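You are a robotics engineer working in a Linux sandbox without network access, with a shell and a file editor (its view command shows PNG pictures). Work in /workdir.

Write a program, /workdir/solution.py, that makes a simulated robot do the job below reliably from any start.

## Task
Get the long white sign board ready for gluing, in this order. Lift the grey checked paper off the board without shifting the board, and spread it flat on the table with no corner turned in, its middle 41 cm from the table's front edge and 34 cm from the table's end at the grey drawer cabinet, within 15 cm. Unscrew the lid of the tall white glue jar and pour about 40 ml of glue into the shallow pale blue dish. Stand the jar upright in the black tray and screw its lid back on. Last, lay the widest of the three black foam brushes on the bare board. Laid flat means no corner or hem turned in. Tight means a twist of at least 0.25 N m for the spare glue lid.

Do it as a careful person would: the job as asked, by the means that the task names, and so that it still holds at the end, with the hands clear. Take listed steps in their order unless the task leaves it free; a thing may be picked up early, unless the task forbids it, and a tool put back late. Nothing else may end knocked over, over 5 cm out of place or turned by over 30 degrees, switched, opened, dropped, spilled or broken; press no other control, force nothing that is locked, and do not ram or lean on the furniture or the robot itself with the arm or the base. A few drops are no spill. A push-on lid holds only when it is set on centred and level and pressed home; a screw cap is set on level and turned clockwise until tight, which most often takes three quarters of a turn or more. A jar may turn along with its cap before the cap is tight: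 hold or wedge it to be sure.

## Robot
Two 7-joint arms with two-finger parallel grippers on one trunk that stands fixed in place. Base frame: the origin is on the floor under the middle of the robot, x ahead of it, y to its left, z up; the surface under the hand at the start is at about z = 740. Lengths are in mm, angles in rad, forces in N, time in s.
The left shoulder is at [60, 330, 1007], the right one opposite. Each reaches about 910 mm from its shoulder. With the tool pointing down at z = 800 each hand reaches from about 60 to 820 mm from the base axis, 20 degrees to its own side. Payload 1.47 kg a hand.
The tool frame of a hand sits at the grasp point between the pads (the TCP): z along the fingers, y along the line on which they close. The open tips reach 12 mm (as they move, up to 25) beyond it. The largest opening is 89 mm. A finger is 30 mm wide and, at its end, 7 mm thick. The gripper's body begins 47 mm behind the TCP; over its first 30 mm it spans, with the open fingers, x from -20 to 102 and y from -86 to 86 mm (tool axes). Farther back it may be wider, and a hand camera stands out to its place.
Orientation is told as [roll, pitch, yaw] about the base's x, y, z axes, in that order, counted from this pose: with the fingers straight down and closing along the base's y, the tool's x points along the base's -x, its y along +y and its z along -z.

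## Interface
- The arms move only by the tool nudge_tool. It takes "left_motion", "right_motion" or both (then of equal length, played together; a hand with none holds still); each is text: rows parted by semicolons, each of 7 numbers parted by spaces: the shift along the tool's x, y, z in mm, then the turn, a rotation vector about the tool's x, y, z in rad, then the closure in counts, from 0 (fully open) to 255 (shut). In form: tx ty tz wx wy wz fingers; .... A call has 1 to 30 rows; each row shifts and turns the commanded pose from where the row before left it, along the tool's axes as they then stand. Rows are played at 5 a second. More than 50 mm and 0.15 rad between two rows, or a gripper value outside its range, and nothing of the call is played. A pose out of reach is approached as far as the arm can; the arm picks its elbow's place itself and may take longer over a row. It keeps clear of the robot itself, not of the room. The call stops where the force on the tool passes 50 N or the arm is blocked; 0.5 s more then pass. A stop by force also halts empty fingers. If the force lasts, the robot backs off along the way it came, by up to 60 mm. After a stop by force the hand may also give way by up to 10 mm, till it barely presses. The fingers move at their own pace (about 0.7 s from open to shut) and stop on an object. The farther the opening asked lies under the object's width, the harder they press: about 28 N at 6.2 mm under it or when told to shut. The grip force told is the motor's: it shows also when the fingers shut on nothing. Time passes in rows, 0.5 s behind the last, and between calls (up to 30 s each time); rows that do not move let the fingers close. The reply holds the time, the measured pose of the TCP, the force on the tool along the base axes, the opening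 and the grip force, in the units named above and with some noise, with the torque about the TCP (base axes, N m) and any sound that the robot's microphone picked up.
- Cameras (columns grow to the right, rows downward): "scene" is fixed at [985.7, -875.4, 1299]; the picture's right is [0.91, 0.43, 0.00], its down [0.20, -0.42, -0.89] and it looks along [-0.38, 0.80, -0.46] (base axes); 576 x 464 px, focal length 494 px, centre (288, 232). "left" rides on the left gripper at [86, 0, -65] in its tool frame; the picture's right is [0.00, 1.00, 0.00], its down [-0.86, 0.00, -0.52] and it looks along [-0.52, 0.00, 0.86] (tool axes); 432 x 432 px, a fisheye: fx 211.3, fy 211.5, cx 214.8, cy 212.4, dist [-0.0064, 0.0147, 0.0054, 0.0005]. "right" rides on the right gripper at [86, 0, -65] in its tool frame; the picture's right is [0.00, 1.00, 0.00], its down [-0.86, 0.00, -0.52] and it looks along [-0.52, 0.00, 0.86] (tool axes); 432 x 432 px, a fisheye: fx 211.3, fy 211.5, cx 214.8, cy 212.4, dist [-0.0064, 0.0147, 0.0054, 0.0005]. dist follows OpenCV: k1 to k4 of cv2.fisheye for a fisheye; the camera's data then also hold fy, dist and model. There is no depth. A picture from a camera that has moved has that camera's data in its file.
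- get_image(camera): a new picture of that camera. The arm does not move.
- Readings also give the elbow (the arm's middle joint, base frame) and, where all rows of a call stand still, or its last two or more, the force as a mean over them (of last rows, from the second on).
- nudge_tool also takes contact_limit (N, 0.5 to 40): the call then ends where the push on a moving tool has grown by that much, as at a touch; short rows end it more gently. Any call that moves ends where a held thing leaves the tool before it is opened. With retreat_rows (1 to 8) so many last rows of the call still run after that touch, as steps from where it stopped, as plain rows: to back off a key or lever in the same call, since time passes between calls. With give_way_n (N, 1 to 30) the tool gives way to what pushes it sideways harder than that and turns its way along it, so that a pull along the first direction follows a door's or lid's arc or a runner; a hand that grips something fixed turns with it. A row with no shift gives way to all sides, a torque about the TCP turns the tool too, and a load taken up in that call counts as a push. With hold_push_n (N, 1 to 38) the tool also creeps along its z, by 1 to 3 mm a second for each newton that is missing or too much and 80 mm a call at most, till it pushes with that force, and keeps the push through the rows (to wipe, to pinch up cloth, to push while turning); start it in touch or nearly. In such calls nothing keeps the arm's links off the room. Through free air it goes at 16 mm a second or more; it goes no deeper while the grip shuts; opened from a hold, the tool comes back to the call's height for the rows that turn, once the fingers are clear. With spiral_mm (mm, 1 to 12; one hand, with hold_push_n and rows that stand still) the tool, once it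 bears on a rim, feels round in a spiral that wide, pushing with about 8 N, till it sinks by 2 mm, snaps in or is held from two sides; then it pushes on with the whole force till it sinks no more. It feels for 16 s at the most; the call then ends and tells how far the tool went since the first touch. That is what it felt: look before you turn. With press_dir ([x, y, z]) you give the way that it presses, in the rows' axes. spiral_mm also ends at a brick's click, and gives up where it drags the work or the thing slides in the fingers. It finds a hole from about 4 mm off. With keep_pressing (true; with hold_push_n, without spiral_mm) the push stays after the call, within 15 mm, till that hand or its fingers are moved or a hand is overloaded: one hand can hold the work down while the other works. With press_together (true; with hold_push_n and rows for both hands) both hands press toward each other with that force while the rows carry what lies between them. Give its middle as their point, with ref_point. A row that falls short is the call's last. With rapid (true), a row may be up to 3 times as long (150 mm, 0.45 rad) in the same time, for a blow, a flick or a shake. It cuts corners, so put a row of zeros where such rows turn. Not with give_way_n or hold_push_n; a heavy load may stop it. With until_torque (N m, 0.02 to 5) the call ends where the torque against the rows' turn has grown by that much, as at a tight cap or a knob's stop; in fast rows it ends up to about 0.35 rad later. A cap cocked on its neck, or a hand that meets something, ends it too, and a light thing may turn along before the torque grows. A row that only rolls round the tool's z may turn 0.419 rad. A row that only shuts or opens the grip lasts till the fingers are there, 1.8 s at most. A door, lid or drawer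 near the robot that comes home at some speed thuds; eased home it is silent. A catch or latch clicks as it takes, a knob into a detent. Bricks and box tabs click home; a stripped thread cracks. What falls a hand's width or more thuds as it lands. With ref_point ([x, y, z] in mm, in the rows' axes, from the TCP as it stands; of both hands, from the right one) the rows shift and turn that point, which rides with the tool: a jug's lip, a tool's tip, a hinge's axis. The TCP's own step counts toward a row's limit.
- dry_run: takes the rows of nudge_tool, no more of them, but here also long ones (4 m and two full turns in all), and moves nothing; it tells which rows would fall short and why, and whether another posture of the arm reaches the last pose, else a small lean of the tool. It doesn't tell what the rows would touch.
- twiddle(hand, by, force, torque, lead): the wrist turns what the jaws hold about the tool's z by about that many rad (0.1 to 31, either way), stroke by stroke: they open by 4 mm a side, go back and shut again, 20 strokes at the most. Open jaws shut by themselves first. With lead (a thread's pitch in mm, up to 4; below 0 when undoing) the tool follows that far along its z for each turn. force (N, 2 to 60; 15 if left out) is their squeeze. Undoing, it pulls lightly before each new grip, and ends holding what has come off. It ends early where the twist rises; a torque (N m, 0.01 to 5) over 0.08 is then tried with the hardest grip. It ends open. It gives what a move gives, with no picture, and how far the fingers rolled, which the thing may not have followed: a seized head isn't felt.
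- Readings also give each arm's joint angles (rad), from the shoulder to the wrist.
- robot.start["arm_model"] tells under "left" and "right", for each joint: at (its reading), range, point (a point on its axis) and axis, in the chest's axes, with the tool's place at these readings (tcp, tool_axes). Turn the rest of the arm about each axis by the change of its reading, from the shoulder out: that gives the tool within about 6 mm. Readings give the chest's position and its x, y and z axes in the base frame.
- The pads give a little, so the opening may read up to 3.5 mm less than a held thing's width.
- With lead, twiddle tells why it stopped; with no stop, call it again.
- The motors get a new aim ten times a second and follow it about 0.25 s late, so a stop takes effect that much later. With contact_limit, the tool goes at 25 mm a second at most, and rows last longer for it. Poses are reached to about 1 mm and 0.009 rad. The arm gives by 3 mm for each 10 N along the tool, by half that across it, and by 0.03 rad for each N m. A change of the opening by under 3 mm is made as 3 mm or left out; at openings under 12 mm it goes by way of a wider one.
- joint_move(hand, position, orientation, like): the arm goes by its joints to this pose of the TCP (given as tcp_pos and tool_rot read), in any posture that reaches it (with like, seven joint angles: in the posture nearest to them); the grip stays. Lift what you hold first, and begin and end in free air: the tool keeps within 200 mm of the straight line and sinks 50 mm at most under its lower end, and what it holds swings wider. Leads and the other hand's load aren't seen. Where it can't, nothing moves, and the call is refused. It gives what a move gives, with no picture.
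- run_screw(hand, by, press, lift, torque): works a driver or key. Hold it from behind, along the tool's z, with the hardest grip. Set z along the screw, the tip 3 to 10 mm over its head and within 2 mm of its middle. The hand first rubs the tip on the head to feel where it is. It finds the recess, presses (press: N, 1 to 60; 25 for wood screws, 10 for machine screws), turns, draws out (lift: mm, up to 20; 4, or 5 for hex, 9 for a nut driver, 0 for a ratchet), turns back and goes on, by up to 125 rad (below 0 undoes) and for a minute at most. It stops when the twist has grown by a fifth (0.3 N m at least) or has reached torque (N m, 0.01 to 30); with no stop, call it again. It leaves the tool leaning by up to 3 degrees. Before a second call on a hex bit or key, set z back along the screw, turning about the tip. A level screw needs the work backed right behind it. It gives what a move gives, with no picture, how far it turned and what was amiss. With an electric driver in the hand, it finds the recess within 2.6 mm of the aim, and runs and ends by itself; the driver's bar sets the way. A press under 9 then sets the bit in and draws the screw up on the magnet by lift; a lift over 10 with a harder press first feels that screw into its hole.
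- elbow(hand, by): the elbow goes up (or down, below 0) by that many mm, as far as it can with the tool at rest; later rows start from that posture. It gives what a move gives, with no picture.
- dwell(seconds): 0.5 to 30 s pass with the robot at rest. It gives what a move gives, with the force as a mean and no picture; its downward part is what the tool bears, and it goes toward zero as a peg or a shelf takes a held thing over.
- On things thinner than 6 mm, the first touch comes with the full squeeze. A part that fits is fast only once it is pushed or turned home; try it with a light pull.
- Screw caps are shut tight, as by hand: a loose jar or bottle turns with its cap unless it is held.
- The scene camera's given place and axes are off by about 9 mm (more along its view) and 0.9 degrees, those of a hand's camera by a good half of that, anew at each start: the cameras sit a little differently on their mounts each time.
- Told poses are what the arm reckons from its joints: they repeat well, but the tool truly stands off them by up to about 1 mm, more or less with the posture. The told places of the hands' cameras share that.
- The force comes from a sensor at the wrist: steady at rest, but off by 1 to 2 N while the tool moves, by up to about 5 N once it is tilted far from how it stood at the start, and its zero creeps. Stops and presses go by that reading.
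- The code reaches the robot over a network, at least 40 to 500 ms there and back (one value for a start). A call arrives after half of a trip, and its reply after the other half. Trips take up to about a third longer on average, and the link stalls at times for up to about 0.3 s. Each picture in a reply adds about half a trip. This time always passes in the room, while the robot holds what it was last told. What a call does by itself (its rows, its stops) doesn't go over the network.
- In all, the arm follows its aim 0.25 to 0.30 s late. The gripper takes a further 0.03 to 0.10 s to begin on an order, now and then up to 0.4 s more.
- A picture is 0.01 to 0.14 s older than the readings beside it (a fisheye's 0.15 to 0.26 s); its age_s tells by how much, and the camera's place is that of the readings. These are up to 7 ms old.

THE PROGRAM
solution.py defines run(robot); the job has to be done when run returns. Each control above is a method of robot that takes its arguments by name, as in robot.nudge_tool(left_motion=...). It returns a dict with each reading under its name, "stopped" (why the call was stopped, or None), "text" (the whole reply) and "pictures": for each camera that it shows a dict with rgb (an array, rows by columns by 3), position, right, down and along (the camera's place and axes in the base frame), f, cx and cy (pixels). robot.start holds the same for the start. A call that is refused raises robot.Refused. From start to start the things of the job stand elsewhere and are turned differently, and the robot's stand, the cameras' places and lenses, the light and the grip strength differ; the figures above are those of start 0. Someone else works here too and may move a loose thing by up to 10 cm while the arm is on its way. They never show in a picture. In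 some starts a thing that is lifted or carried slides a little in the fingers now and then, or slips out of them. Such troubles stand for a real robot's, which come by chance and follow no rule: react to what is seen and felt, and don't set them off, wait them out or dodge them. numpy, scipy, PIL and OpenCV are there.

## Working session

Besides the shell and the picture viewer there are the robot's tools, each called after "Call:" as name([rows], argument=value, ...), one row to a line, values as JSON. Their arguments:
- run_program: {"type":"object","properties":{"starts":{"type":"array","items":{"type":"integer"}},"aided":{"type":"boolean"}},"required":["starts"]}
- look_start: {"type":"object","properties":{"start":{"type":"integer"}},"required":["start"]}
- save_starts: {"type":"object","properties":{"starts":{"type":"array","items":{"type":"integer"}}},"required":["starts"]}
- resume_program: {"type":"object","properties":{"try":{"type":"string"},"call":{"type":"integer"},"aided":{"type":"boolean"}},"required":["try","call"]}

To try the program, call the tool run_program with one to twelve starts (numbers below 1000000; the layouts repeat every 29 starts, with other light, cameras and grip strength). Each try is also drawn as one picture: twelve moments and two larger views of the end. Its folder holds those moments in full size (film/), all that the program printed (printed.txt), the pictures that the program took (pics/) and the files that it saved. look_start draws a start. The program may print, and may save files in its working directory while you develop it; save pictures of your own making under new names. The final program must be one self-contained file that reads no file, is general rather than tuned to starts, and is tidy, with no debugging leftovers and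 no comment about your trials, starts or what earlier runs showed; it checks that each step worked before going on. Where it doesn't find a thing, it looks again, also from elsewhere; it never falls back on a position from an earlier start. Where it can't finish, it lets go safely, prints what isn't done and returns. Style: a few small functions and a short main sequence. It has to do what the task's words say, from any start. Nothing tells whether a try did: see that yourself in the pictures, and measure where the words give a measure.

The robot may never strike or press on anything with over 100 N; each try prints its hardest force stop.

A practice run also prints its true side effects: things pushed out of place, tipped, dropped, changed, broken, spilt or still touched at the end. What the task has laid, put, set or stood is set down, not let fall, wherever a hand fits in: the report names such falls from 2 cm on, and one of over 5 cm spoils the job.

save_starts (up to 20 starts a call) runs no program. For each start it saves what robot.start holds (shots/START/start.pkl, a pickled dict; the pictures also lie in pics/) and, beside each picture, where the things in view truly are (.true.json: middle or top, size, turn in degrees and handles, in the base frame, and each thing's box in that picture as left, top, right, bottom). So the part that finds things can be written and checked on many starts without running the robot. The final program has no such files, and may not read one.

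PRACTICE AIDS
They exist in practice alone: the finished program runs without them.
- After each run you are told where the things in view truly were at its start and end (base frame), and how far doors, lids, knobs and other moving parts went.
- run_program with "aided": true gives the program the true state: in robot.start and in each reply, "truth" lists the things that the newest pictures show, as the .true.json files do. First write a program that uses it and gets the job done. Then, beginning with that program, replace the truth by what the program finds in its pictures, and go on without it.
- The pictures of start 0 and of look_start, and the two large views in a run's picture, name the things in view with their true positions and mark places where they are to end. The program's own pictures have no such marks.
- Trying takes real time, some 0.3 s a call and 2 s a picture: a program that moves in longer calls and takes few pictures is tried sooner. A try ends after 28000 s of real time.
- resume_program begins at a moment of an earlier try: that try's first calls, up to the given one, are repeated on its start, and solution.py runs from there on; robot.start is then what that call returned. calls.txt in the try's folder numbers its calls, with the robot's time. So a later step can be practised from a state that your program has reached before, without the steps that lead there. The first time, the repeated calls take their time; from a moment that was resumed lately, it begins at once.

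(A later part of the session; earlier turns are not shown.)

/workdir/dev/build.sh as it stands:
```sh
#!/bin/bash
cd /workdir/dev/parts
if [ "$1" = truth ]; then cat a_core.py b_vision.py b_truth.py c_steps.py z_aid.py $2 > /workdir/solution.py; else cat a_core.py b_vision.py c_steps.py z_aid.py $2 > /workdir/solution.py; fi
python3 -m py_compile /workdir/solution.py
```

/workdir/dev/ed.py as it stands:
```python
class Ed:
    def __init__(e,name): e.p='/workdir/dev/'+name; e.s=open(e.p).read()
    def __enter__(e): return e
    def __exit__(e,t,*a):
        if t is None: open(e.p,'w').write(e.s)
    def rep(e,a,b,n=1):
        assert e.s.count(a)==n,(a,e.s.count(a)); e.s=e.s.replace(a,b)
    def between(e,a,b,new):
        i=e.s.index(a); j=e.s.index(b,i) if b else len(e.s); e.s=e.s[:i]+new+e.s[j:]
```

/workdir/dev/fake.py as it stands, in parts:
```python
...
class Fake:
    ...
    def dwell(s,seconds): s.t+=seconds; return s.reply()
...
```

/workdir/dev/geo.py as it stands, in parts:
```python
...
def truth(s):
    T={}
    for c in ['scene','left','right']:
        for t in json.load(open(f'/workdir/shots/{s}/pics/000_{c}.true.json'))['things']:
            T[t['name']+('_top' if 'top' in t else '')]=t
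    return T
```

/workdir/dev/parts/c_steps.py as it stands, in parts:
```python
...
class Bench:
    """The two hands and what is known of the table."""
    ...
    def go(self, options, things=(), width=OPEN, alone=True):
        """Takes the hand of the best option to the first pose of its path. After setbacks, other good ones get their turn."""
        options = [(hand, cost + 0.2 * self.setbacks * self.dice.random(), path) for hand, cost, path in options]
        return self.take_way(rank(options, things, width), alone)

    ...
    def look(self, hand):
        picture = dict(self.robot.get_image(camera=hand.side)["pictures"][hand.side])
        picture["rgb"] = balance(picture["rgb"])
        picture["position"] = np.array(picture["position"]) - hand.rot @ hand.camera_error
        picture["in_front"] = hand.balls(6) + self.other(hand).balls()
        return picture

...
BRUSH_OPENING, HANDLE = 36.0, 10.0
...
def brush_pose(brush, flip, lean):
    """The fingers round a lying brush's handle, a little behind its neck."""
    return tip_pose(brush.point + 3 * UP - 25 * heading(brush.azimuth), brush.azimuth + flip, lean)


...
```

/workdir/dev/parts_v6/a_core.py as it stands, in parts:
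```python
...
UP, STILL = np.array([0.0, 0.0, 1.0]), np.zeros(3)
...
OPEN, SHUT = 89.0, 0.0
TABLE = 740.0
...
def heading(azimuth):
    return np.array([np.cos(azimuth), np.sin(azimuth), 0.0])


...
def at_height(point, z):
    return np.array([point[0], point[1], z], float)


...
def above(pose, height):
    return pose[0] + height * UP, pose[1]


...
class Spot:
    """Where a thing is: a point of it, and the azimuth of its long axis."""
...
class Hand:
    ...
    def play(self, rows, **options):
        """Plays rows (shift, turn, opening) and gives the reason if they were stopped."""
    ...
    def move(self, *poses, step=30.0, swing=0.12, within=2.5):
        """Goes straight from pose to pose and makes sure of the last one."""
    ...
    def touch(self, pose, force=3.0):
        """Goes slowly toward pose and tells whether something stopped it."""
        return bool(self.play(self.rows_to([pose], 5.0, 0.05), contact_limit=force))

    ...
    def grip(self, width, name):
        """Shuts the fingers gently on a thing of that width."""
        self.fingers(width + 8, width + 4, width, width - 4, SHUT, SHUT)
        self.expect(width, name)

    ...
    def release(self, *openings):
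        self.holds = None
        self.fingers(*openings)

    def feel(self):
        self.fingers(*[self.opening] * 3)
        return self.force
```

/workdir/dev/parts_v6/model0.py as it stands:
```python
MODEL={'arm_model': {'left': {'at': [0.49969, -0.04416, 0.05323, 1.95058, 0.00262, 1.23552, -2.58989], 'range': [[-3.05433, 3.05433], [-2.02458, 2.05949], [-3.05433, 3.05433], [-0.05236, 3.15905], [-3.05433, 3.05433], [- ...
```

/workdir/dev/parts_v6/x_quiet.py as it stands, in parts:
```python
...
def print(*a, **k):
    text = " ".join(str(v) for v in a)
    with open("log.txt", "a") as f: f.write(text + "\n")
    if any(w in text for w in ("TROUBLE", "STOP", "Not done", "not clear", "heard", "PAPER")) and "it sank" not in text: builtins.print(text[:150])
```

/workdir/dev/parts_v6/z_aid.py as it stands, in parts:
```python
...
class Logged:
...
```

```bash
cd /workdir; for s in 59 67; do echo == $s; grep -n "" runs/062_start$s/log.txt | tail -32 | cut -c1-230; done
```

```text
== 59
24:   call 193 nudge_tool MOVED wide foam brush [ 320. -523.  746.] -> [ 319. -527.  745.] tilt 3 in hand [-37.   4.  14.] -> [-36.  -0.  16.]
25:      saw board(-0.3 +4.1) 1.02 brush(-3.0 -0.0) 0.97 brush(-4.3 -4.1) 0.97
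26: 485.5 #193 brush gap right 107.78
27: 500.8 #199 brush down 9.9 [0.44 0.34 2.34]
28:   call 200 nudge_tool MOVED wide foam brush [ 753. -167.  751.] -> [ 752. -164.  753.] tilt 12 in hand [-37.   1.  17.] -> [-36.  -3.  12.]
29:   call 201 nudge_tool MOVED wide foam brush [ 752. -164.  753.] -> [ 742. -169.  793.] tilt 82 in hand [-36.  -3.  12.] -> [-33.   2.  10.]
30:   call 201 nudge_tool MOVED long sign board [ 919. -167.  743.] -> [ 901. -145.  743.] tilt 0 in hand [121.   4.  71.] -> [105. -18. 105.]
31:   call 202 nudge_tool MOVED wide foam brush [ 742. -169.  793.] -> [ 731. -171.  966.] tilt 90 in hand [-33.   2.  10.] -> [-24.   0.  -3.]
32:   call 202 nudge_tool MOVED long sign board [ 901. -145.  743.] -> [ 862. -149.  854.] tilt 28 in hand [105. -18. 105.] -> [ 69. -19. 142.]
33:   call 203 nudge_tool MOVED wide foam brush [ 731. -171.  966.] -> [ 726. -137.  979.] tilt 90 in hand [-24.   0.  -3.] -> [-25. -34. -17.]
34:   call 203 nudge_tool MOVED long sign board [ 862. -149.  854.] -> [ 855. -125.  863.] tilt 30 in hand [ 69. -19. 142.] -> [ 65. -45. 132.]
35:   call 204 joint_move MOVED wide foam brush [ 726. -137.  979.] -> [ 767. -158. 1046.] tilt 92 in hand [-25. -34. -17.] -> [-17. -34. -25.]
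36:   call 204 joint_move MOVED long sign board [ 855. -125.  863.] -> [ 874. -135.  909.] tilt 44 in hand [ 65. -45. 132.] -> [ 14. -36. 148.]
37:   call 206 heard thud
38:   call 206 joint_move MOVED wide foam brush [ 767. -158. 1046.] -> [ 642. -114.  753.] tilt 30 in hand [-17. -34. -25.] -> [-125.  -81.  192.]
39:   call 206 joint_move MOVED long sign board [ 874. -135.  909.] -> [ 807. -133.  743.] tilt 0 in hand [ 14. -36. 148.] -> [ 24. -26. 240.]
40:   call 215 nudge_tool MOVED wide foam brush [ 643. -112.  751.] -> [ 643. -115.  751.] tilt 17 in hand [-42.  -0.  28.] -> [-37.   3.  12.]
41:   call 216 nudge_tool MOVED wide foam brush [ 643. -115.  751.] -> [ 646. -112.  750.] tilt 36 in hand [-37.   3.  12.] -> [-35.  -0.  14.]
42:      saw board(-236.7 +312.5) 0.51 brush(+3.6 +4.8) 0.94 brush(+4.7 -1.2) 0.96
43: 542.3 #216 brush gap left 273.57
44:   call 217 nudge_tool MOVED wide foam brush [ 646. -112.  750.] -> [ 646. -106.  889.] tilt 40 in hand [-35.  -0.  14.] -> [-29.  -0.   2.]
45:   call 217 nudge_tool MOVED long sign board [ 809. -133.  743.] -> [ 794. -120.  809.] tilt 16 in hand [120.   6.  69.] -> [ 89.  -1. 123.]
46:   call 218 nudge_tool MOVED wide foam brush [ 646. -106.  889.] -> [609. -75. 963.] tilt 43 in hand [-29.  -0.   2.] -> [-25.   0.  -1.]
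47:   call 218 nudge_tool MOVED long sign board [ 794. -120.  809.] -> [742. -93. 856.] tilt 28 in hand [ 89.  -1. 123.] -> [ 70.   5. 141.]
48:   call 220 nudge_tool MOVED long sign board [715. 111. 856.] -> [720.  97. 760.] tilt 4 in hand [ 70.   4. 141.] -> [ 92.  11. 107.]
49:   call 221 nudge_tool MOVED wide foam brush [615. 195. 830.] -> [614. 198. 790.] tilt 41 in hand [-24.  -0.  -2.] -> [-26.  -0.  -0.]
50:   call 221 nudge_tool MOVED long sign board [720.  97. 760.] -> [724.  93. 744.] tilt 0 in hand [ 92.  11. 107.] -> [103.  13.  91.]
51:   call 222 nudge_tool MOVED wide foam brush [614. 198. 790.] -> [612. 198. 785.] tilt 38 in hand [-26.  -0.  -0.] -> [-28.  -0.   2.]
52:   call 223 nudge_tool MOVED wide foam brush [612. 198. 785.] -> [610. 198. 778.] tilt 33 in hand [-28.  -0.   2.] -> [-30.   0.   5.]
53:   call 223 nudge_tool MOVED long sign board [724.  92. 744.] -> [725.  89. 745.] tilt 1 in hand [107.  12.  86.] -> [111.  13.  83.]
54: 556.6 #223 brush down 9.9 [-1.39 -0.35 16.24]
55:   call 224 nudge_tool MOVED wide foam brush [610. 198. 778.] -> [609. 200. 776.] tilt 36 in hand [-30.   0.   5.] -> [-33.  -0.   6.]
== 67
11: 167.5 #70 lid way 384 158 885.0 210.54
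12: 176.9 #74 lid laid [ 33.12 118.71  24.5 ]
13:      saw dish(+2.0 -5.3) 0.90
14: 216.5 #103 puddle 60 3.39 (13.9, 52.5, 0.62)
15: 222.7 #109 puddle 63 8.28 (22.7, 53.2, 0.62)
16: 229.6 #112 puddle 73.15 25.86 (39.5, 53.3, 0.67)
17: 234.7 #115 puddle 45 24.72 (39.1, 53.0, 0.77)
18:      saw tray(+4.2 -1.8) 0.80 jar(+1.2 +0.9) 0.74
19: 270.9 #131 lid way 24 14 885.0 78.02
20:      saw lid(+0.9 +0.8) 1.09
21: 295.2 #149 on the rim 8.0 [-0.09  0.9   8.1 ]
22:      true spare glue lid [347.0, -63.0, 847.0] 107.0 0 [840.0, 855.0]
23:      true spare glue jar [346.0, -65.0, 792.0] 71.0 0 [744.0, 840.0]
24:   call 150 nudge_tool STOP stopped in row 3 (left hand): it sank and bears again, or is held from two sides; the commanded pose is now the measured one
25: 300.6 #150 lid set 8.1 [-1.29 -1.1  -0.8 ]
26: 351.9 #171 screw 6.33 854.6 50.5 [ 0.03 -0.05  0.46]
27:      true spare glue lid [347.0, -65.0, 837.0] 104.0 0 [829.0, 844.0]
28:   call 193 nudge_tool MOVED wide foam brush [ 416. -233.  746.] -> [ 413. -233.  746.] tilt 6 in hand [-40.   1.  14.] -> [-40.  -1.  15.]
29:      saw board(-1.4 +7.8) 0.97 brush(-2.3 +11.1) 0.97 brush(-5.5 +6.4) 0.97
30: 395.0 #193 brush gap right -10.86
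31: 395.0 #193 steady 22 [-0.   -0.3  -0.96]
32:   call 199 nudge_tool MOVED wide foam brush [ 413. -233.  746.] -> [ 413. -223.  891.] tilt 38 in hand [-40.  -1.  15.] -> [-29.  -1.   1.]
33:   call 206 nudge_tool MOVED wide foam brush [ 691. -122.  826.] -> [ 689. -122.  775.] tilt 29 in hand [-30.  -1.   1.] -> [-37.  -1.  13.]
34:   call 206 nudge_tool MOVED long sign board [ 856. -113.  742.] -> [ 867. -113.  756.] tilt 5 in hand [103.   7. 129.] -> [127.   9.  84.]
35:   call 208 nudge_tool MOVED long sign board [ 867. -111.  755.] -> [865. -95. 755.] tilt 4 in hand [128.   8.  83.] -> [128.  -8.  81.]
36:      saw jar(+1.1 +1.2) 0.94
37: 421.8 #208 brush down 9.9 [ 1.31  0.16 18.94]
38:   call 209 nudge_tool MOVED wide foam brush [ 690. -122.  770.] -> [ 691. -118.  786.] tilt 37 in hand [-37.  -0.  14.] -> [-32.  -4.   2.]
39:   call 209 nudge_tool MOVED long sign board [865. -95. 755.] -> [865. -92. 757.] tilt 3 in hand [128.  -8.  81.] -> [128. -11.  82.]
40:   call 210 nudge_tool MOVED wide foam brush [ 691. -118.  786.] -> [ 692. -107.  798.] tilt 24 in hand [-32.  -4.   2.] -> [-22. -15.  26.]
41:   call 211 nudge_tool MOVED wide foam brush [ 692. -107.  798.] -> [ 694. -105.  802.] tilt 23 in hand [-22. -15.  26.] -> [-23. -16.  28.]
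42:   call 221 joint_move MOVED wide foam brush [ 693. -105.  801.] -> [ 693. -102.  800.] tilt 22 in hand [-13. -21. 172.] -> [  43. -632.  255.]
```

View /workdir/runs/062_start67/film.png

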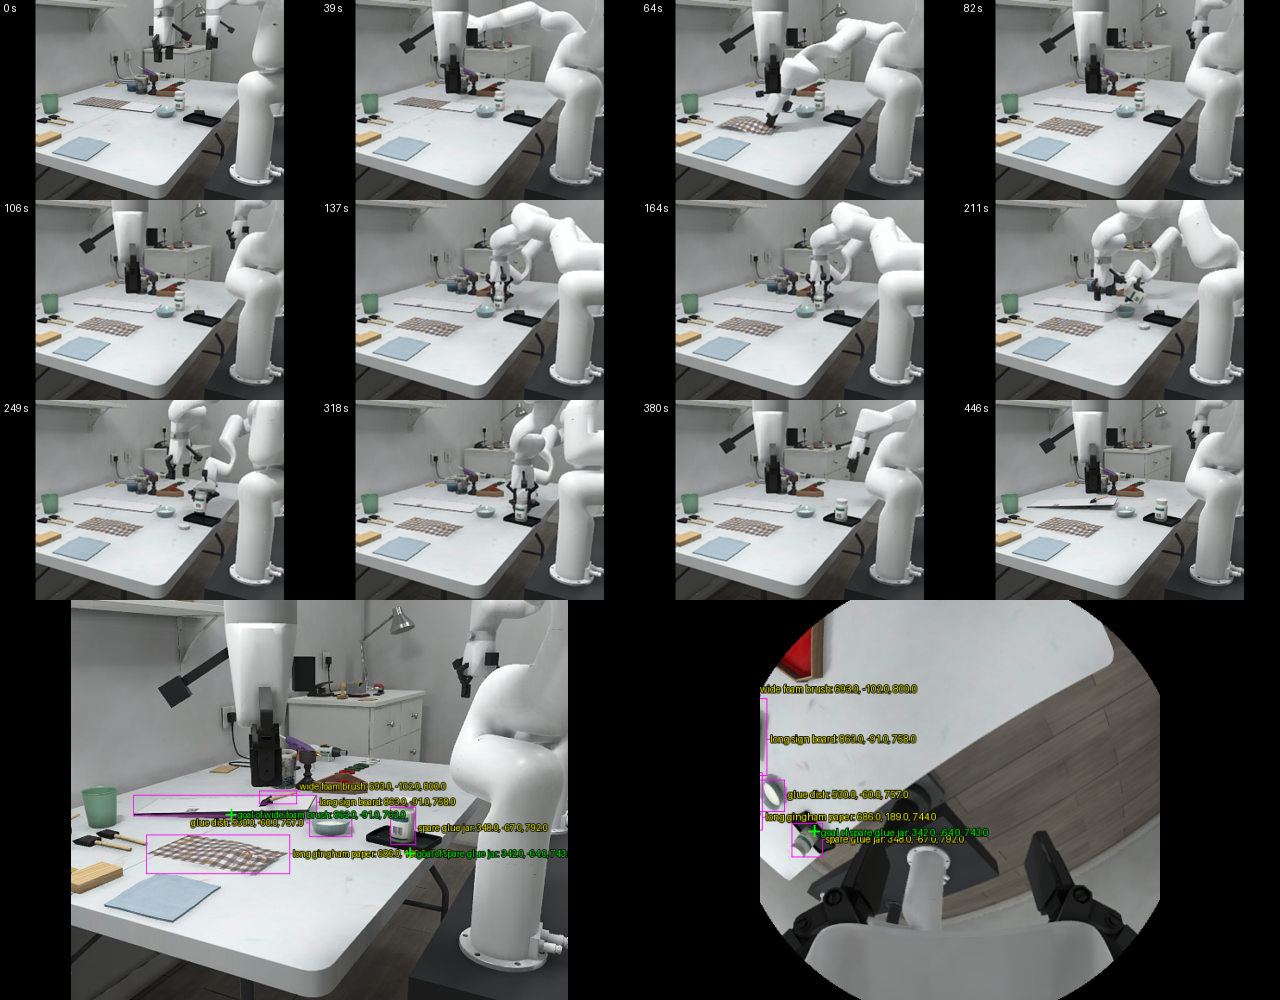

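```bash
cd /workdir; head -24 runs/062_start59/log.txt | cut -c1-200; tail -5 runs/062_start59/log.txt| cut -c1-200; sed -n 190,204p runs/062_start59/calls.txt | cut -c1-330; ls runs/062_start59/pics | tail -12; cat runs/062_start59/printed.txt | tail; ls runs/062_start59
```

```text
  21.9 #12 survey [0.95 0.88 0.79 0.65 1.24 0.91] corner@(223 481) paper(+2.7 +3.9) tray(+0.1 +4.3) dish(+0.1 +1.2) jar(+1.8 +6.6) brush(-5.4 +2.4)
      saw paper(+0.6 +2.3) 0.86 paper(+1.5 +3.3) 0.86
  71.9 #25 paper lifted right 1.6 [ 0.72 -0.02 -0.7 ]
   PAPER 0.99 top 763.0 [279 150 276 131] [740. 740. 760. 744.]
      saw paper(-1.7 -4.1) 0.90 board(-1.4 +4.4) 1.05
 105.0 #39 hold plan right 0.76 1.5 [0. 0. 0.]
      saw jar(+0.2 +0.2) 0.79 jar(-1.6 -0.0) 0.80 jar(-0.0 -1.6) 0.59
 125.3 #47 calibrated [-1.85  2.2   5.26] [0.02] jar(+0.5 +0.4)
      saw jar(+1.0 +0.2) 1.14
 196.7 #69 pull 7 49.7 [ 0.18 -0.08 -0.09] 853.3
 200.9 #71 lid way 576 98 885.0 109.07
 211.8 #76 lid laid [ 14.54 194.62  22.9 ]
      saw dish(-0.9 -1.6) 0.82
 267.7 #108 puddle 63 5.08 (17.0, 51.7, 0.68)
 276.8 #114 puddle 66 14.75 (30.5, 51.7, 0.66)
 285.2 #117 puddle 73.85 40.63 (42.0, 51.8, 0.69)
 291.6 #120 puddle 45 44.08 (42.4, 51.6, 0.69)
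      saw tray(+1.5 +0.5) 0.83 jar(+0.1 -0.3) 0.96
 339.7 #137 lid way 24 14 885.0 140.74
      saw lid(-0.3 +0.2) 1.05
 371.1 #152 lid set 8.0 [-0.24 -0.03 -0.8 ]
 434.7 #173 screw 6.32 855.1 50.4 [-0.01 -0.01  0.46]
      true spare glue lid [264.0, -320.0, 837.0] -166.0 0 [829.0, 844.0]
   call 193 nudge_tool MOVED wide foam brush [ 320. -523.  746.] -> [ 319. -527.  745.] tilt 3 in hand [-37.   4.  14.] -> [-36.  -0.  16.]
   call 222 nudge_tool MOVED wide foam brush [614. 198. 790.] -> [612. 198. 785.] tilt 38 in hand [-26.  -0.  -0.] -> [-28.  -0.   2.]
   call 223 nudge_tool MOVED wide foam brush [612. 198. 785.] -> [610. 198. 778.] tilt 33 in hand [-28.  -0.   2.] -> [-30.   0.   5.]
   call 223 nudge_tool MOVED long sign board [724.  92. 744.] -> [725.  89. 745.] tilt 1 in hand [107.  12.  86.] -> [111.  13.  83.]
 556.6 #223 brush down 9.9 [-1.39 -0.35 16.24]
   call 224 nudge_tool MOVED wide foam brush [610. 198. 778.] -> [609. 200. 776.] tilt 36 in hand [-30.   0.   5.] -> [-33.  -0.   6.]
190 476.8 s get_image
191 480.2 s nudge_tool
192 482.2 s nudge_tool
193 485.5 s nudge_tool
194 488.7 s nudge_tool
195 490.6 s nudge_tool
196 494.3 s joint_move
197 497.1 s nudge_tool
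198 498.6 s nudge_tool
199 500.8 s nudge_tool
200 503.4 s nudge_tool
201 505.4 s nudge_tool
202 507.9 s nudge_tool
203 509.9 s nudge_tool
204 511.4 s joint_move
227_right.json
227_right.png
243_right.json
243_right.png
247_right.json
247_right.png
252_left.json
252_left.png
269_left.json
269_left.png
272_left.json
272_left.png
   PAPER 0.99 top 763.0 [279 150 276 131] [740. 740. 760. 744.]
   call 206 heard thud
calls.txt
film
film.png
log.txt
pics
printed.txt
solution.py
```

View /workdir/runs/062_start59/film.png

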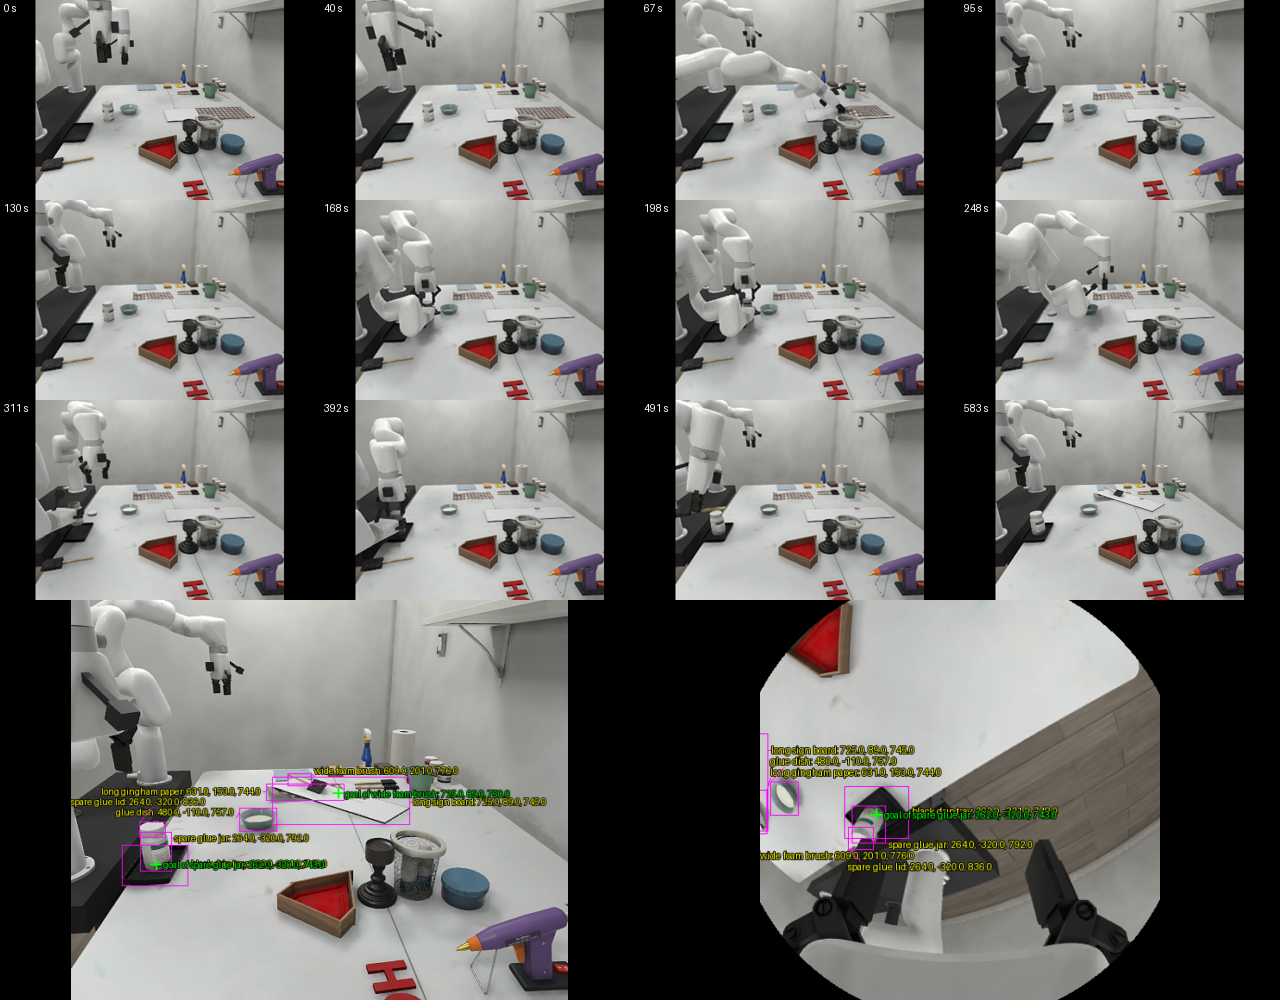

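```bash
cd /workdir/dev; cat > parts/x_rel.py <<'EOF'

def state(robot, hand, tag):
    t = robot.truth; f = lambda n: (np.round(t[n]["centre"], 1), t[n].get("yaw"), t[n].get("tilt"), t[n].get("foot_top_z"))
    print(tag, *f("long sign board"), "|", *f("wide foam brush"), "| w", hand.width, hand.p.round(1), hand.force.round(1), hand.moment.round(2))

def run(robot):
    robot = Logged(robot); robot.start = {**robot.start, **MODEL, **robot.dwell(seconds=0.5)}
    np.set_printoptions(precision=2, suppress=True, linewidth=200)
    b = Bench(robot); hand = b.hands[1]; hand.opening = SHUT
    print(hand.rot.T); b.look(hand); robot.get_image(camera="scene"); hand.feel()
    print([t for t in robot.get_image(camera="scene")["truth"] if "brush" in t["name"] and "wide" in t["name"]])
    state(robot, hand, "start")
    hand.touch(above(hand.pose, -28), 2); state(robot, hand, "touch"); b.look(hand)
    for k in range(3):
        hand.release(15, 15, 15); state(robot, hand, "open")
    b.look(hand); hand.opening = 22.0
    for k in range(6):
        hand.play([(-4 * UP, STILL, 22.0), (STILL, STILL, 22.0)]); state(robot, hand, "up")
    b.look(hand)
EOF
bash build.sh dev "model0.py x_rel.py"
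```

```text
(no output)
```

Call:
resume_program(try="062_start59", call=198, aided=true)

```text
start 59: the program ran to its end; ended at 516 s after 18 calls; force stops 0; side effects: foam brush wide was dropped, not set down; wide foam brush was let fall 17 cm into its place; picture: runs/063_start59/film.png
truly, at the start (base frame, mm): long gingham paper middle [1006.0, -165.0, 745.0], its own corners [[1144.0, -244.0, 745.0], [1148.0, -94.0, 745.0], [868.0, -86.0, 745.0], [864.0, -236.0, 745.0]], 100% lying open; left of the table top [635.0, 120.0, 740.0], turned -90.0 degrees; spare glue jar middle [379.0, -195.0, 788.0], turned 172.0 degrees; glue dish middle [480.0, -110.0, 757.0], turned -90.0 degrees; black drip tray top [262.0, -320.0, 743.0], turned -2.0 degrees; wide foam brush middle [320.0, -523.0, 746.0], turned -168.0 degrees; long sign board middle [919.0, -167.0, 742.0], turned 92.0 degrees; spare glue lid middle [379.0, -195.0, 832.0], turned 172.0 degrees; black drip tray middle [262.0, -321.0, 748.0], turned -2.0 degrees; house-shaped wooden box middle [643.0, -489.0, 758.0], turned -130.0 degrees; red house plaque middle [639.0, -493.0, 749.0], turned -130.0 degrees; wide foam brush head middle [243.0, -540.0, 747.0]; black candle holder middle [737.0, -480.0, 799.0], turned -90.0 degrees; blue rag middle [589.0, 366.0, 743.0], its own corners [[507.0, 436.0, 743.0], [519.0, 289.0, 743.0], [665.0, 297.0, 746.0], [654.0, 444.0, 743.0]], 100% lying open
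truly, at the end (base frame, mm): long gingham paper middle [628.0, 156.0, 746.0], its own corners [[772.0, 91.0, 740.0], [761.0, 241.0, 740.0], [487.0, 211.0, 760.0], [493.0, 80.0, 744.0]], 99% lying open; left of the table top [635.0, 120.0, 740.0], turned -90.0 degrees; spare glue jar middle [264.0, -320.0, 792.0], turned 156.0 degrees; glue dish middle [480.0, -110.0, 757.0], turned -90.0 degrees; black drip tray top [262.0, -320.0, 743.0], turned -2.0 degrees; wide foam brush middle [742.0, -178.0, 754.0], turned 3.0 degrees; long sign board middle [919.0, -167.0, 742.0], turned 92.0 degrees; wide foam brush head middle [820.0, -175.0, 754.0]; short foam dauber head middle [817.0, -442.0, 793.0]; short foam dauber middle [817.0, -442.0, 758.0], turned -90.0 degrees; masking tape roll middle [818.0, -461.0, 849.0], turned -55.0 degrees; mesh pen cup middle [818.0, -461.0, 792.0], turned -90.0 degrees; round foam dauber head middle [802.0, -472.0, 804.0]; chisel foam dauber head middle [835.0, -466.0, 807.0]; round foam dauber middle [802.0, -472.0, 759.0], turned -90.0 degrees; black candle holder middle [737.0, -480.0, 799.0], turned -90.0 degrees
[[ 0.96  0.02  0.29]
 [ 0.02 -1.    0.  ]
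 [ 0.29  0.01 -0.96]]
[{'name': 'wide foam brush', 'centre': [742.0, -178.0, 754.0], 'size': [103.0, 10.0, 10.0], 'yaw': 3.0, 'tilt': 4, 'foot_top_z': [745.0, 763.0]}, {'name': 'wide foam brush head', 'centre': [820.0, -175.0, 754.0], 'corners': [[858.0, -197.0, 750.0], [857.0, -149.0, 750.0], [792.0, -152.0, 752.0], [794.0, -200.0, 753.0]], 'top_z': 765.0}]
start [ 919. -167.  742.] 92.0 0 [740.0, 745.0] | [ 742. -178.  754.] 3.0 4 [745.0, 763.0] | w 0.0 [ 773.  -169.3  848.9] [-0.1 -0.2 -0.2] [ 0.02 -0.01  0.01]
touch [ 919. -167.  742.] 92.0 0 [740.0, 745.0] | [ 742. -178.  754.] 3.0 4 [745.0, 763.0] | w 0.0 [ 772.8 -169.6  820.7] [ 0.1 -0.2  0. ] [0.02 0.03 0.01]
open [ 919. -167.  742.] 92.0 0 [740.0, 745.0] | [ 742. -178.  754.] 3.0 4 [745.0, 763.0] | w 14.7 [ 772.9 -169.7  821. ] [ 0.1 -0.  -0.2] [-0.01  0.04  0.  ]
open [ 919. -167.  742.] 92.0 0 [740.0, 745.0] | [ 742. -178.  754.] 3.0 4 [745.0, 763.0] | w 14.7 [ 772.9 -169.7  821. ] [ 0.1  0.  -0.1] [-0.02  0.02  0.  ]
open [ 919. -167.  742.] 92.0 0 [740.0, 745.0] | [ 742. -178.  754.] 3.0 4 [745.0, 763.0] | w 14.7 [ 772.9 -169.7  821. ] [ 0.2  0.  -0. ] [-0.01  0.02  0.  ]
up [ 919. -167.  742.] 92.0 0 [740.0, 745.0] | [ 742. -178.  754.] 3.0 4 [745.0, 763.0] | w 22.1 [ 771.7 -169.5  824.6] [-0.1 -0.1  0.1] [0.01 0.   0.01]
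up [ 919. -167.  742.] 92.0 0 [740.0, 745.0] | [ 742. -178.  754.] 3.0 4 [745.0, 763.0] | w 22.1 [ 770.5 -169.3  827.5] [ 0.  -0.2  0.1] [0.02 0.02 0.  ]
up [ 919. -167.  742.] 92.0 0 [740.0, 745.0] | [ 742. -178.  754.] 3.0 4 [745.0, 763.0] | w 22.1 [ 769.2 -169.3  831.6] [-0.2 -0.1  0.1] [ 0.01 -0.01  0.01]
up [ 919. -167.  742.] 92.0 0 [740.0, 745.0] | [ 742. -178.  754.] 3.0 4 [745.0, 763.0] | w 22.1 [ 768.4 -169.1  835.6] [-0.1 -0.1  0.1] [0.02 0.   0.01]
up [ 919. -167.  742.] 92.0 0 [740.0, 745.0] | [ 742. -178.  754.] 3.0 4 [745.0, 763.0] | w 22.1 [ 766.9 -169.5  839.8] [ 0.1 -0.1 -0.1] [0.01 0.01 0.  ]
up [ 919. -167.  742.] 92.0 0 [740.0, 745.0] | [ 742. -178.  754.] 3.0 4 [745.0, 763.0] | w 22.1 [ 765.7 -169.6  843.3] [ 0.  -0.5 -0.2] [0.06 0.   0.02]
```

```bash
cd /workdir; for d in runs/04[89]_* runs/05[57]_* runs/062_start{55,56,57,70,38}; do [ -f $d/log.txt ] && { echo "== $d"; grep -h "MOVED wide foam\|brush down\|move_brush\|steady\|brush gap" $d/log.txt | cut -c1-170 | sed 's/nudge_tool MOVED wide foam brush//' | head -9; }; done
```

```text
== runs/055_start58
 385.8 #176 brush down 10.1 [-0.05  0.25  0.04]
== runs/055_start59
== runs/055_start61
 363.5 #193 brush down 9.9 [0.66 0.25 0.24]
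   call 195  [ 762. -305.  751.] -> [ 762. -308.  751.] tilt 1 in hand [-37.  -1.  13.] -> [-37.   3.  53.]
== runs/055_start62
   call 182  [ 434. -456.  746.] -> [ 430. -456.  745.] tilt 6 in hand [-39.   3.  14.] -> [-39.  -1.  16.]
 379.1 #188 brush down 10.1 [0.2  0.46 0.94]
== runs/055_start63
 402.2 #186 brush down 9.9 [ 0.62 -0.11  0.34]
== runs/055_start64
 365.9 #186 brush down 10.1 [ 0.49 -0.38  0.34]
== runs/055_start65
 399.3 #186 brush down 10.0 [0.91 0.02 0.34]
== runs/055_start66
 386.9 #202 brush down 10.0 [ 0.83  0.26 -1.15]
== runs/055_start67
   call 226  [ 416. -233.  746.] -> [ 413. -233.  745.] tilt 4 in hand [-41.   1.  14.] -> [-40.  -1.  16.]
   call 227  [ 413. -233.  745.] -> [ 415. -228.  881.] tilt 15 in hand [-40.  -1.  16.] -> [-38.  -0.   9.]
   call 228  [ 415. -228.  881.] -> [ 414. -224.  957.] tilt 32 in hand [-38.  -0.   9.] -> [-32.   0.   3.]
   call 231  [ 694. -124.  824.] -> [ 691. -123.  779.] tilt 22 in hand [-32.   1.   2.] -> [-35.  -0.   6.]
   call 232  [ 691. -123.  779.] -> [ 689. -123.  751.] tilt 7 in hand [-35.  -0.   6.] -> [-40.  -0.  15.]
 437.6 #232 brush down 9.9 [-0.75 -0.05  1.64]
== runs/055_start68
 404.0 #186 brush down 10.0 [-0.33 -0.21  1.71]
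   call 187  [ 675. -137.  752.] -> [ 677. -135.  754.] tilt 36 in hand [-26.   1.  21.] -> [-24.  -1.  20.]
== runs/057_start47
 428.4 #214 brush down 10.1 [ 0.09  0.25 -0.46]
== runs/057_start48
 474.2 #204 brush down 10.1 [0.51 1.04 0.04]
   call 206  [ 734. -189.  751.] -> [ 733. -184.  751.] tilt 1 in hand [-37.   1.  14.] -> [-38.  -4.  54.]
== runs/057_start50
 428.4 #205 brush down 10.1 [-0.1   0.24  0.25]
== runs/057_start51
 464.8 #212 brush down 10.1 [-0.09  0.76  0.44]
   call 213  [ 734. -177.  750.] -> [ 734. -181.  751.] tilt 1 in hand [-39.  -1.  15.] -> [-39.   2.  15.]
== runs/057_start52
 433.1 #199 TROUBLE move_brush the brush is not where it was
   call 215  [ 314. -370.  746.] -> [ 309. -373.  746.] tilt 1 in hand [19.  7. 20.] -> [20.  1. 20.]
 487.8 #222 brush down 10.0 [ 0.59  0.04 -1.6 ]
== runs/057_start53
 400.8 #198 brush down 9.9 [ 0.29  0.22 -0.65]
== runs/057_start54
 448.8 #208 brush down 10.0 [ 0.5  -0.2  -0.66]
== runs/057_start59
== runs/057_start67
   call 264  [ 415. -232.  745.] -> [ 435. -231.  746.] tilt 1 in hand [-41.  -0.  16.] -> [-31.  26.  18.]
 520.5 #264 TROUBLE move_brush the brush slipped out of the fingers
   call 281  [ 435. -231.  746.] -> [ 439. -229.  746.] tilt 1 in hand [ 6.  5. 28.] -> [ 7. -0. 27.]
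 571.8 #288 brush down 9.9 [0.7  0.15 2.44]
== runs/057_start70
 472.4 #224 brush down 10.0 [ 0.68  0.67 -0.26]
== runs/062_start55
 450.9 #194 brush gap right 233.86
 464.3 #200 brush down 9.9 [ 0.6  -0.51  0.54]
== runs/062_start56
 386.5 #196 brush gap right 21.13
 399.3 #202 brush down 10.0 [ 0.96 -0.   -0.06]
   call 203  [ 723. -130.  750.] -> [ 722. -134.  750.] tilt 7 in hand [-37.  -0.  15.] -> [-37.   3.  15.]
   call 204  [ 722. -134.  750.] -> [ 721. -131.  751.] tilt 2 in hand [-37.   3.  15.] -> [-38.   1.  53.]
== runs/062_start57
   call 191  [ 280. -482.  746.] -> [ 278. -480.  745.] tilt 5 in hand [-39.  -1.  13.] -> [-37.  -0.  15.]
 403.1 #191 brush gap right 281.0
 417.1 #197 brush down 10.0 [0.49 0.14 0.34]
== runs/062_start70
 424.6 #193 brush gap right 3.57
 424.6 #193 steady 21 [ 0.  0. -1.]
 431.6 #197 TROUBLE move_brush the left hand fell short
   call 200  [ 349. -381.  746.] -> [ 349. -384.  746.] tilt 1 in hand [-36.  -0.  14.] -> [-36.  -3.  14.]
 462.5 #210 TROUBLE move_brush no arm has a clear way there
 483.9 #218 TROUBLE move_brush no arm has a clear way there
 507.6 #227 TROUBLE move_brush no arm has a clear way there
 527.6 #235 TROUBLE move_brush no arm has a clear way there
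 547.7 #243 TROUBLE move_brush no arm has a clear way there
== runs/062_start38
 423.6 #207 brush gap right -2.94
 423.6 #207 steady 25 [ 0.  0. -1.]
   call 214  [ 416. -233.  746.] -> [ 405. -220.  893.] tilt 47 in hand [-36.   1.  15.] -> [-22.   1.   0.]
   call 219 joint_move MOVED wide foam brush [ 405. -220.  963.] -> [ 727. -128.  963.] tilt 47 in hand [-22.   1.   1.] -> [-22.  -1.   0.]
   call 221  [ 753. -120.  829.] -> [ 745. -119.  777.] tilt 12 in hand [-22.  -1.   0.] -> [-32.  -2.  11.]
   call 222  [ 745. -119.  777.] -> [ 744. -120.  772.] tilt 8 in hand [-32.  -2.  11.] -> [-33.  -1.  13.]
 451.4 #222 brush down 9.9 [-1.57  0.32 18.74]
   call 223  [ 744. -120.  772.] -> [ 741. -120.  786.] tilt 17 in hand [-33.  -1.  13.] -> [-32.  -2.  -3.]
   call 224  [ 741. -120.  786.] -> [ 747. -114.  812.] tilt 32 in hand [-32.  -2.  -3.] -> [-18.  -7.  14.]
```

```bash
cd /workdir/dev; cat > parts/x_rel.py <<'EOF'

def run(robot):
    robot = Logged(robot); b = Bench(robot); b.spots["corner"] = Spot(np.array([225., 510, 740])); robot.dwell(seconds=0.5)
    np.set_printoptions(precision=1, suppress=True, linewidth=200)
    import builtins; say = builtins.print
    globals()["print"] = lambda *a, **k: None
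    def true():
        t = robot.truth["wide foam brush"]; az = np.radians(t["yaw"])
        return Spot(at_height(np.array(t["centre"]) + 45 * heading(az), TABLE), az), np.array(t["centre"]), t["tilt"]
    hand = b.hands[1]; b.look(hand); robot.get_image(camera="scene"); robot.dwell(seconds=0.5)
    brush = true()[0]
    b.go([(hand, 0, [above(brush_pose(brush, flip, 0), 130), brush_pose(brush, flip, 0)]) for flip in (0, np.pi)], [], BRUSH_OPENING); b.look(hand)
    flip = 0 if hand.rot[:, 0] @ heading(brush.azimuth) > 0 else np.pi
    say("flip", flip); rng = np.random.default_rng(1)
    for lean, depth, opens in itertools.product((0, 0.3), (0, -2.5), ((15, 15, 15), (30, 30, 30))):
        for rep in range(3):
            brush = true()[0]; take = above(brush_pose(brush, flip, lean), depth)
            take = take[0] + rng.uniform(-3, 3) * take[1][:, 1], take[1]
            hand.opening = BRUSH_OPENING; hand.move(above(take, 20)); hand.touch(take); hand.grip(HANDLE, "brush"); z0 = hand.p[2] - take[0][2]
            w = hand.width; t0 = true()[2]
            hand.move(above(take, 30), step=12); t1 = true()[2]
            hand.touch(above(take, -8), 2); z1 = hand.p[2] - take[0][2]; f = hand.feel()[2]; _, c0, t2 = true()
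            hand.release(*opens); _, c1, t3 = true(); hand.opening = max(22.0, opens[-1])
            hand.move((hand.p - 30 * hand.rot[:, 2], hand.rot), step=8); _, c2, t4 = true()
            say(lean, depth, opens[0], "z %.1f %.1f w %.1f f %.1f" % (z0, z1, w, f), "tilts", t0, t1, t2, t3, t4, "moves", (c1 - c0) @ hand.rot, (c2 - c1) @ hand.rot)
EOF
bash build.sh dev "x_rel.py"
```

```text
(no output)
```

Call:
run_program(starts=[55], aided=true)

```text
start 55: the program ran to its end; ended at 358 s after 200 calls; force stops 0; side effects: none; picture: runs/064_start55/film.png
truly, at the start (base frame, mm): long gingham paper middle [968.0, -78.0, 745.0], its own corners [[1105.0, -159.0, 745.0], [1111.0, -9.0, 745.0], [831.0, 2.0, 745.0], [825.0, -147.0, 745.0]], 100% lying open; left of the table top [635.0, 170.0, 740.0], turned -90.0 degrees; spare glue jar middle [255.0, -200.0, 788.0], turned 61.0 degrees; glue dish middle [480.0, -60.0, 757.0], turned -90.0 degrees; black drip tray top [336.0, 41.0, 743.0], turned 176.0 degrees; wide foam brush middle [408.0, -384.0, 746.0], turned 89.0 degrees; long sign board middle [881.0, -79.0, 742.0], turned 91.0 degrees; spare glue lid middle [255.0, -200.0, 832.0], turned 61.0 degrees; wide foam brush head middle [409.0, -306.0, 747.0]; black drip tray middle [336.0, 42.0, 748.0], turned 176.0 degrees; house-shaped wooden box middle [643.0, -439.0, 758.0], turned -130.0 degrees; red house plaque middle [639.0, -443.0, 749.0], turned -130.0 degrees
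truly, at the end (base frame, mm): long gingham paper middle [968.0, -78.0, 745.0], its own corners [[1105.0, -159.0, 745.0], [1111.0, -9.0, 745.0], [831.0, 2.0, 745.0], [825.0, -147.0, 745.0]], 100% lying open; left of the table top [635.0, 170.0, 740.0], turned -90.0 degrees; spare glue jar middle [255.0, -200.0, 788.0], turned 61.0 degrees; glue dish middle [480.0, -60.0, 757.0], turned -90.0 degrees; black drip tray top [336.0, 41.0, 743.0], turned 176.0 degrees; wide foam brush middle [429.0, -383.0, 745.0], turned 81.0 degrees; long sign board middle [881.0, -79.0, 742.0], turned 91.0 degrees; wide foam brush head middle [440.0, -306.0, 752.0]; house-shaped wooden box middle [643.0, -439.0, 758.0], turned -130.0 degrees; red house plaque middle [639.0, -443.0, 749.0], turned -130.0 degrees; spare glue lid middle [255.0, -200.0, 832.0], turned 61.0 degrees; black candle holder middle [737.0, -430.0, 799.0], turned -90.0 degrees; round foam dauber head middle [802.0, -422.0, 804.0]; round foam dauber middle [802.0, -422.0, 759.0], turned -90.0 degrees; short foam dauber head middle [817.0, -392.0, 793.0]; short foam dauber middle [817.0, -392.0, 758.0], turned -90.0 degrees
flip 0
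0 0 15 z 0.2 -0.9 w 9.9 f 0.5 tilts 1 1 1 179 179 moves [-1.1 -4.  -1. ] [0. 0. 0.]
0 0 15 z -0.2 -2.4 w 9.7 f 0.1 tilts 169 169 169 179 179 moves [-2.   0.2 21. ] [0. 0. 0.]
0 0 15 z -0.7 -2.2 w 9.9 f 0.5 tilts 177 177 177 173 173 moves [0.1 1.  2. ] [0. 0. 0.]
0 0 30 z 0.0 -0.3 w 9.9 f 0.5 tilts 173 173 174 173 173 moves [0. 0. 0.] [0. 0. 0.]
0 0 30 z 0.3 -0.6 w 9.9 f -0.2 tilts 173 173 173 174 174 moves [0. 0. 0.] [0. 0. 0.]
0 0 30 z -0.8 -1.5 w 9.9 f 0.4 tilts 174 174 174 174 174 moves [0. 0. 0.] [0. 0. 0.]
0 -2.5 15 z 0.1 0.0 w 9.9 f -0.1 tilts 173 173 173 173 173 moves [0. 0. 0.] [0. 0. 0.]
0 -2.5 15 z 0.1 0.5 w 9.7 f 0.1 tilts 173 173 173 173 173 moves [ 1.  -0.1  0. ] [0. 0. 0.]
0 -2.5 15 z 0.1 0.3 w 9.9 f 0.1 tilts 177 177 177 173 173 moves [0. 0. 0.] [0. 0. 0.]
0 -2.5 30 z 0.6 0.3 w 9.7 f 0.1 tilts 153 153 153 178 178 moves [ 0.5  3.  12. ] [0. 0. 0.]
0 -2.5 30 z 0.1 0.2 w 9.9 f 0.2 tilts 178 178 179 174 174 moves [-0.  0. -1.] [0. 0. 0.]
0 -2.5 30 z 0.2 0.2 w 9.9 f 0.3 tilts 175 175 174 172 172 moves [ 0. -0.  1.] [0. 0. 0.]
0.3 0 15 z 0.4 -0.5 w 9.9 f 0.1 tilts 172 171 174 176 176 moves [ 0.9 -0.2  0.3] [0. 0. 0.]
0.3 0 15 z 0.1 -0.9 w 9.9 f -0.1 tilts 175 175 167 178 178 moves [-0.5 -1.   0.9] [0. 0. 0.]
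0.3 0 15 z -0.3 -1.3 w 9.9 f -0.1 tilts 179 178 174 172 172 moves [-0.2 -1.  -0. ] [0. 0. 0.]
0.3 0 30 z -0.5 -1.4 w 9.9 f -0.2 tilts 173 173 177 174 172 moves [-0.4 -1.   0.9] [0. 0. 0.]
0.3 0 30 z -0.3 -1.2 w 9.9 f -0.1 tilts 171 171 178 173 173 moves [-0.5 -1.   0.9] [0. 0. 0.]
0.3 0 30 z -0.3 -1.4 w 9.9 f -0.2 tilts 174 174 175 173 173 moves [-0.4 -1.   0.9] [0. 0. 0.]
0.3 -2.5 15 z 0.0 0.1 w 9.9 f -0.0 tilts 172 172 172 173 174 moves [0. 0. 0.] [0. 0. 0.]
0.3 -2.5 15 z -0.1 0.2 w 9.9 f 0.1 tilts 175 174 174 174 174 moves [-0.3 -0.   1. ] [0. 0. 0.]
0.3 -2.5 15 z 0.0 0.3 w 9.9 f -0.2 tilts 175 175 175 173 173 moves [-0.3 -0.   1. ] [0. 0. 0.]
0.3 -2.5 30 z 0.4 0.1 w 9.9 f -0.1 tilts 173 173 173 169 174 moves [ 0.3  0.  -1. ] [-0.3 -0.   1. ]
0.3 -2.5 30 z 0.0 0.1 w 9.9 f -0.1 tilts 177 177 177 173 172 moves [0. 0. 0.] [0. 0. 0.]
0.3 -2.5 30 z 0.1 0.0 w 9.9 f -0.2 tilts 173 173 173 173 173 moves [0. 0. 0.] [0. 0. 0.]
```

```bash
cd /workdir/dev; python3 - <<'EOF'
from ed import Ed
with Ed('parts/x_rel.py') as e:
    e.rep('''itertools.product((0, 0.3), (0, -2.5), ((15, 15, 15), (30, 30, 30))):
        for rep in range(3):''','''[(0, -3, (15, 15, 15)), (0.3, -3, (15, 15, 15)), (0.3, -3, (30, 30, 30)), (0, 0, (30, 30, 30)), (0, 0, (15, 15, 15))]:
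        for rep in range(6):''')
EOF
bash build.sh dev "x_rel.py"
```

```text
(no output)
```

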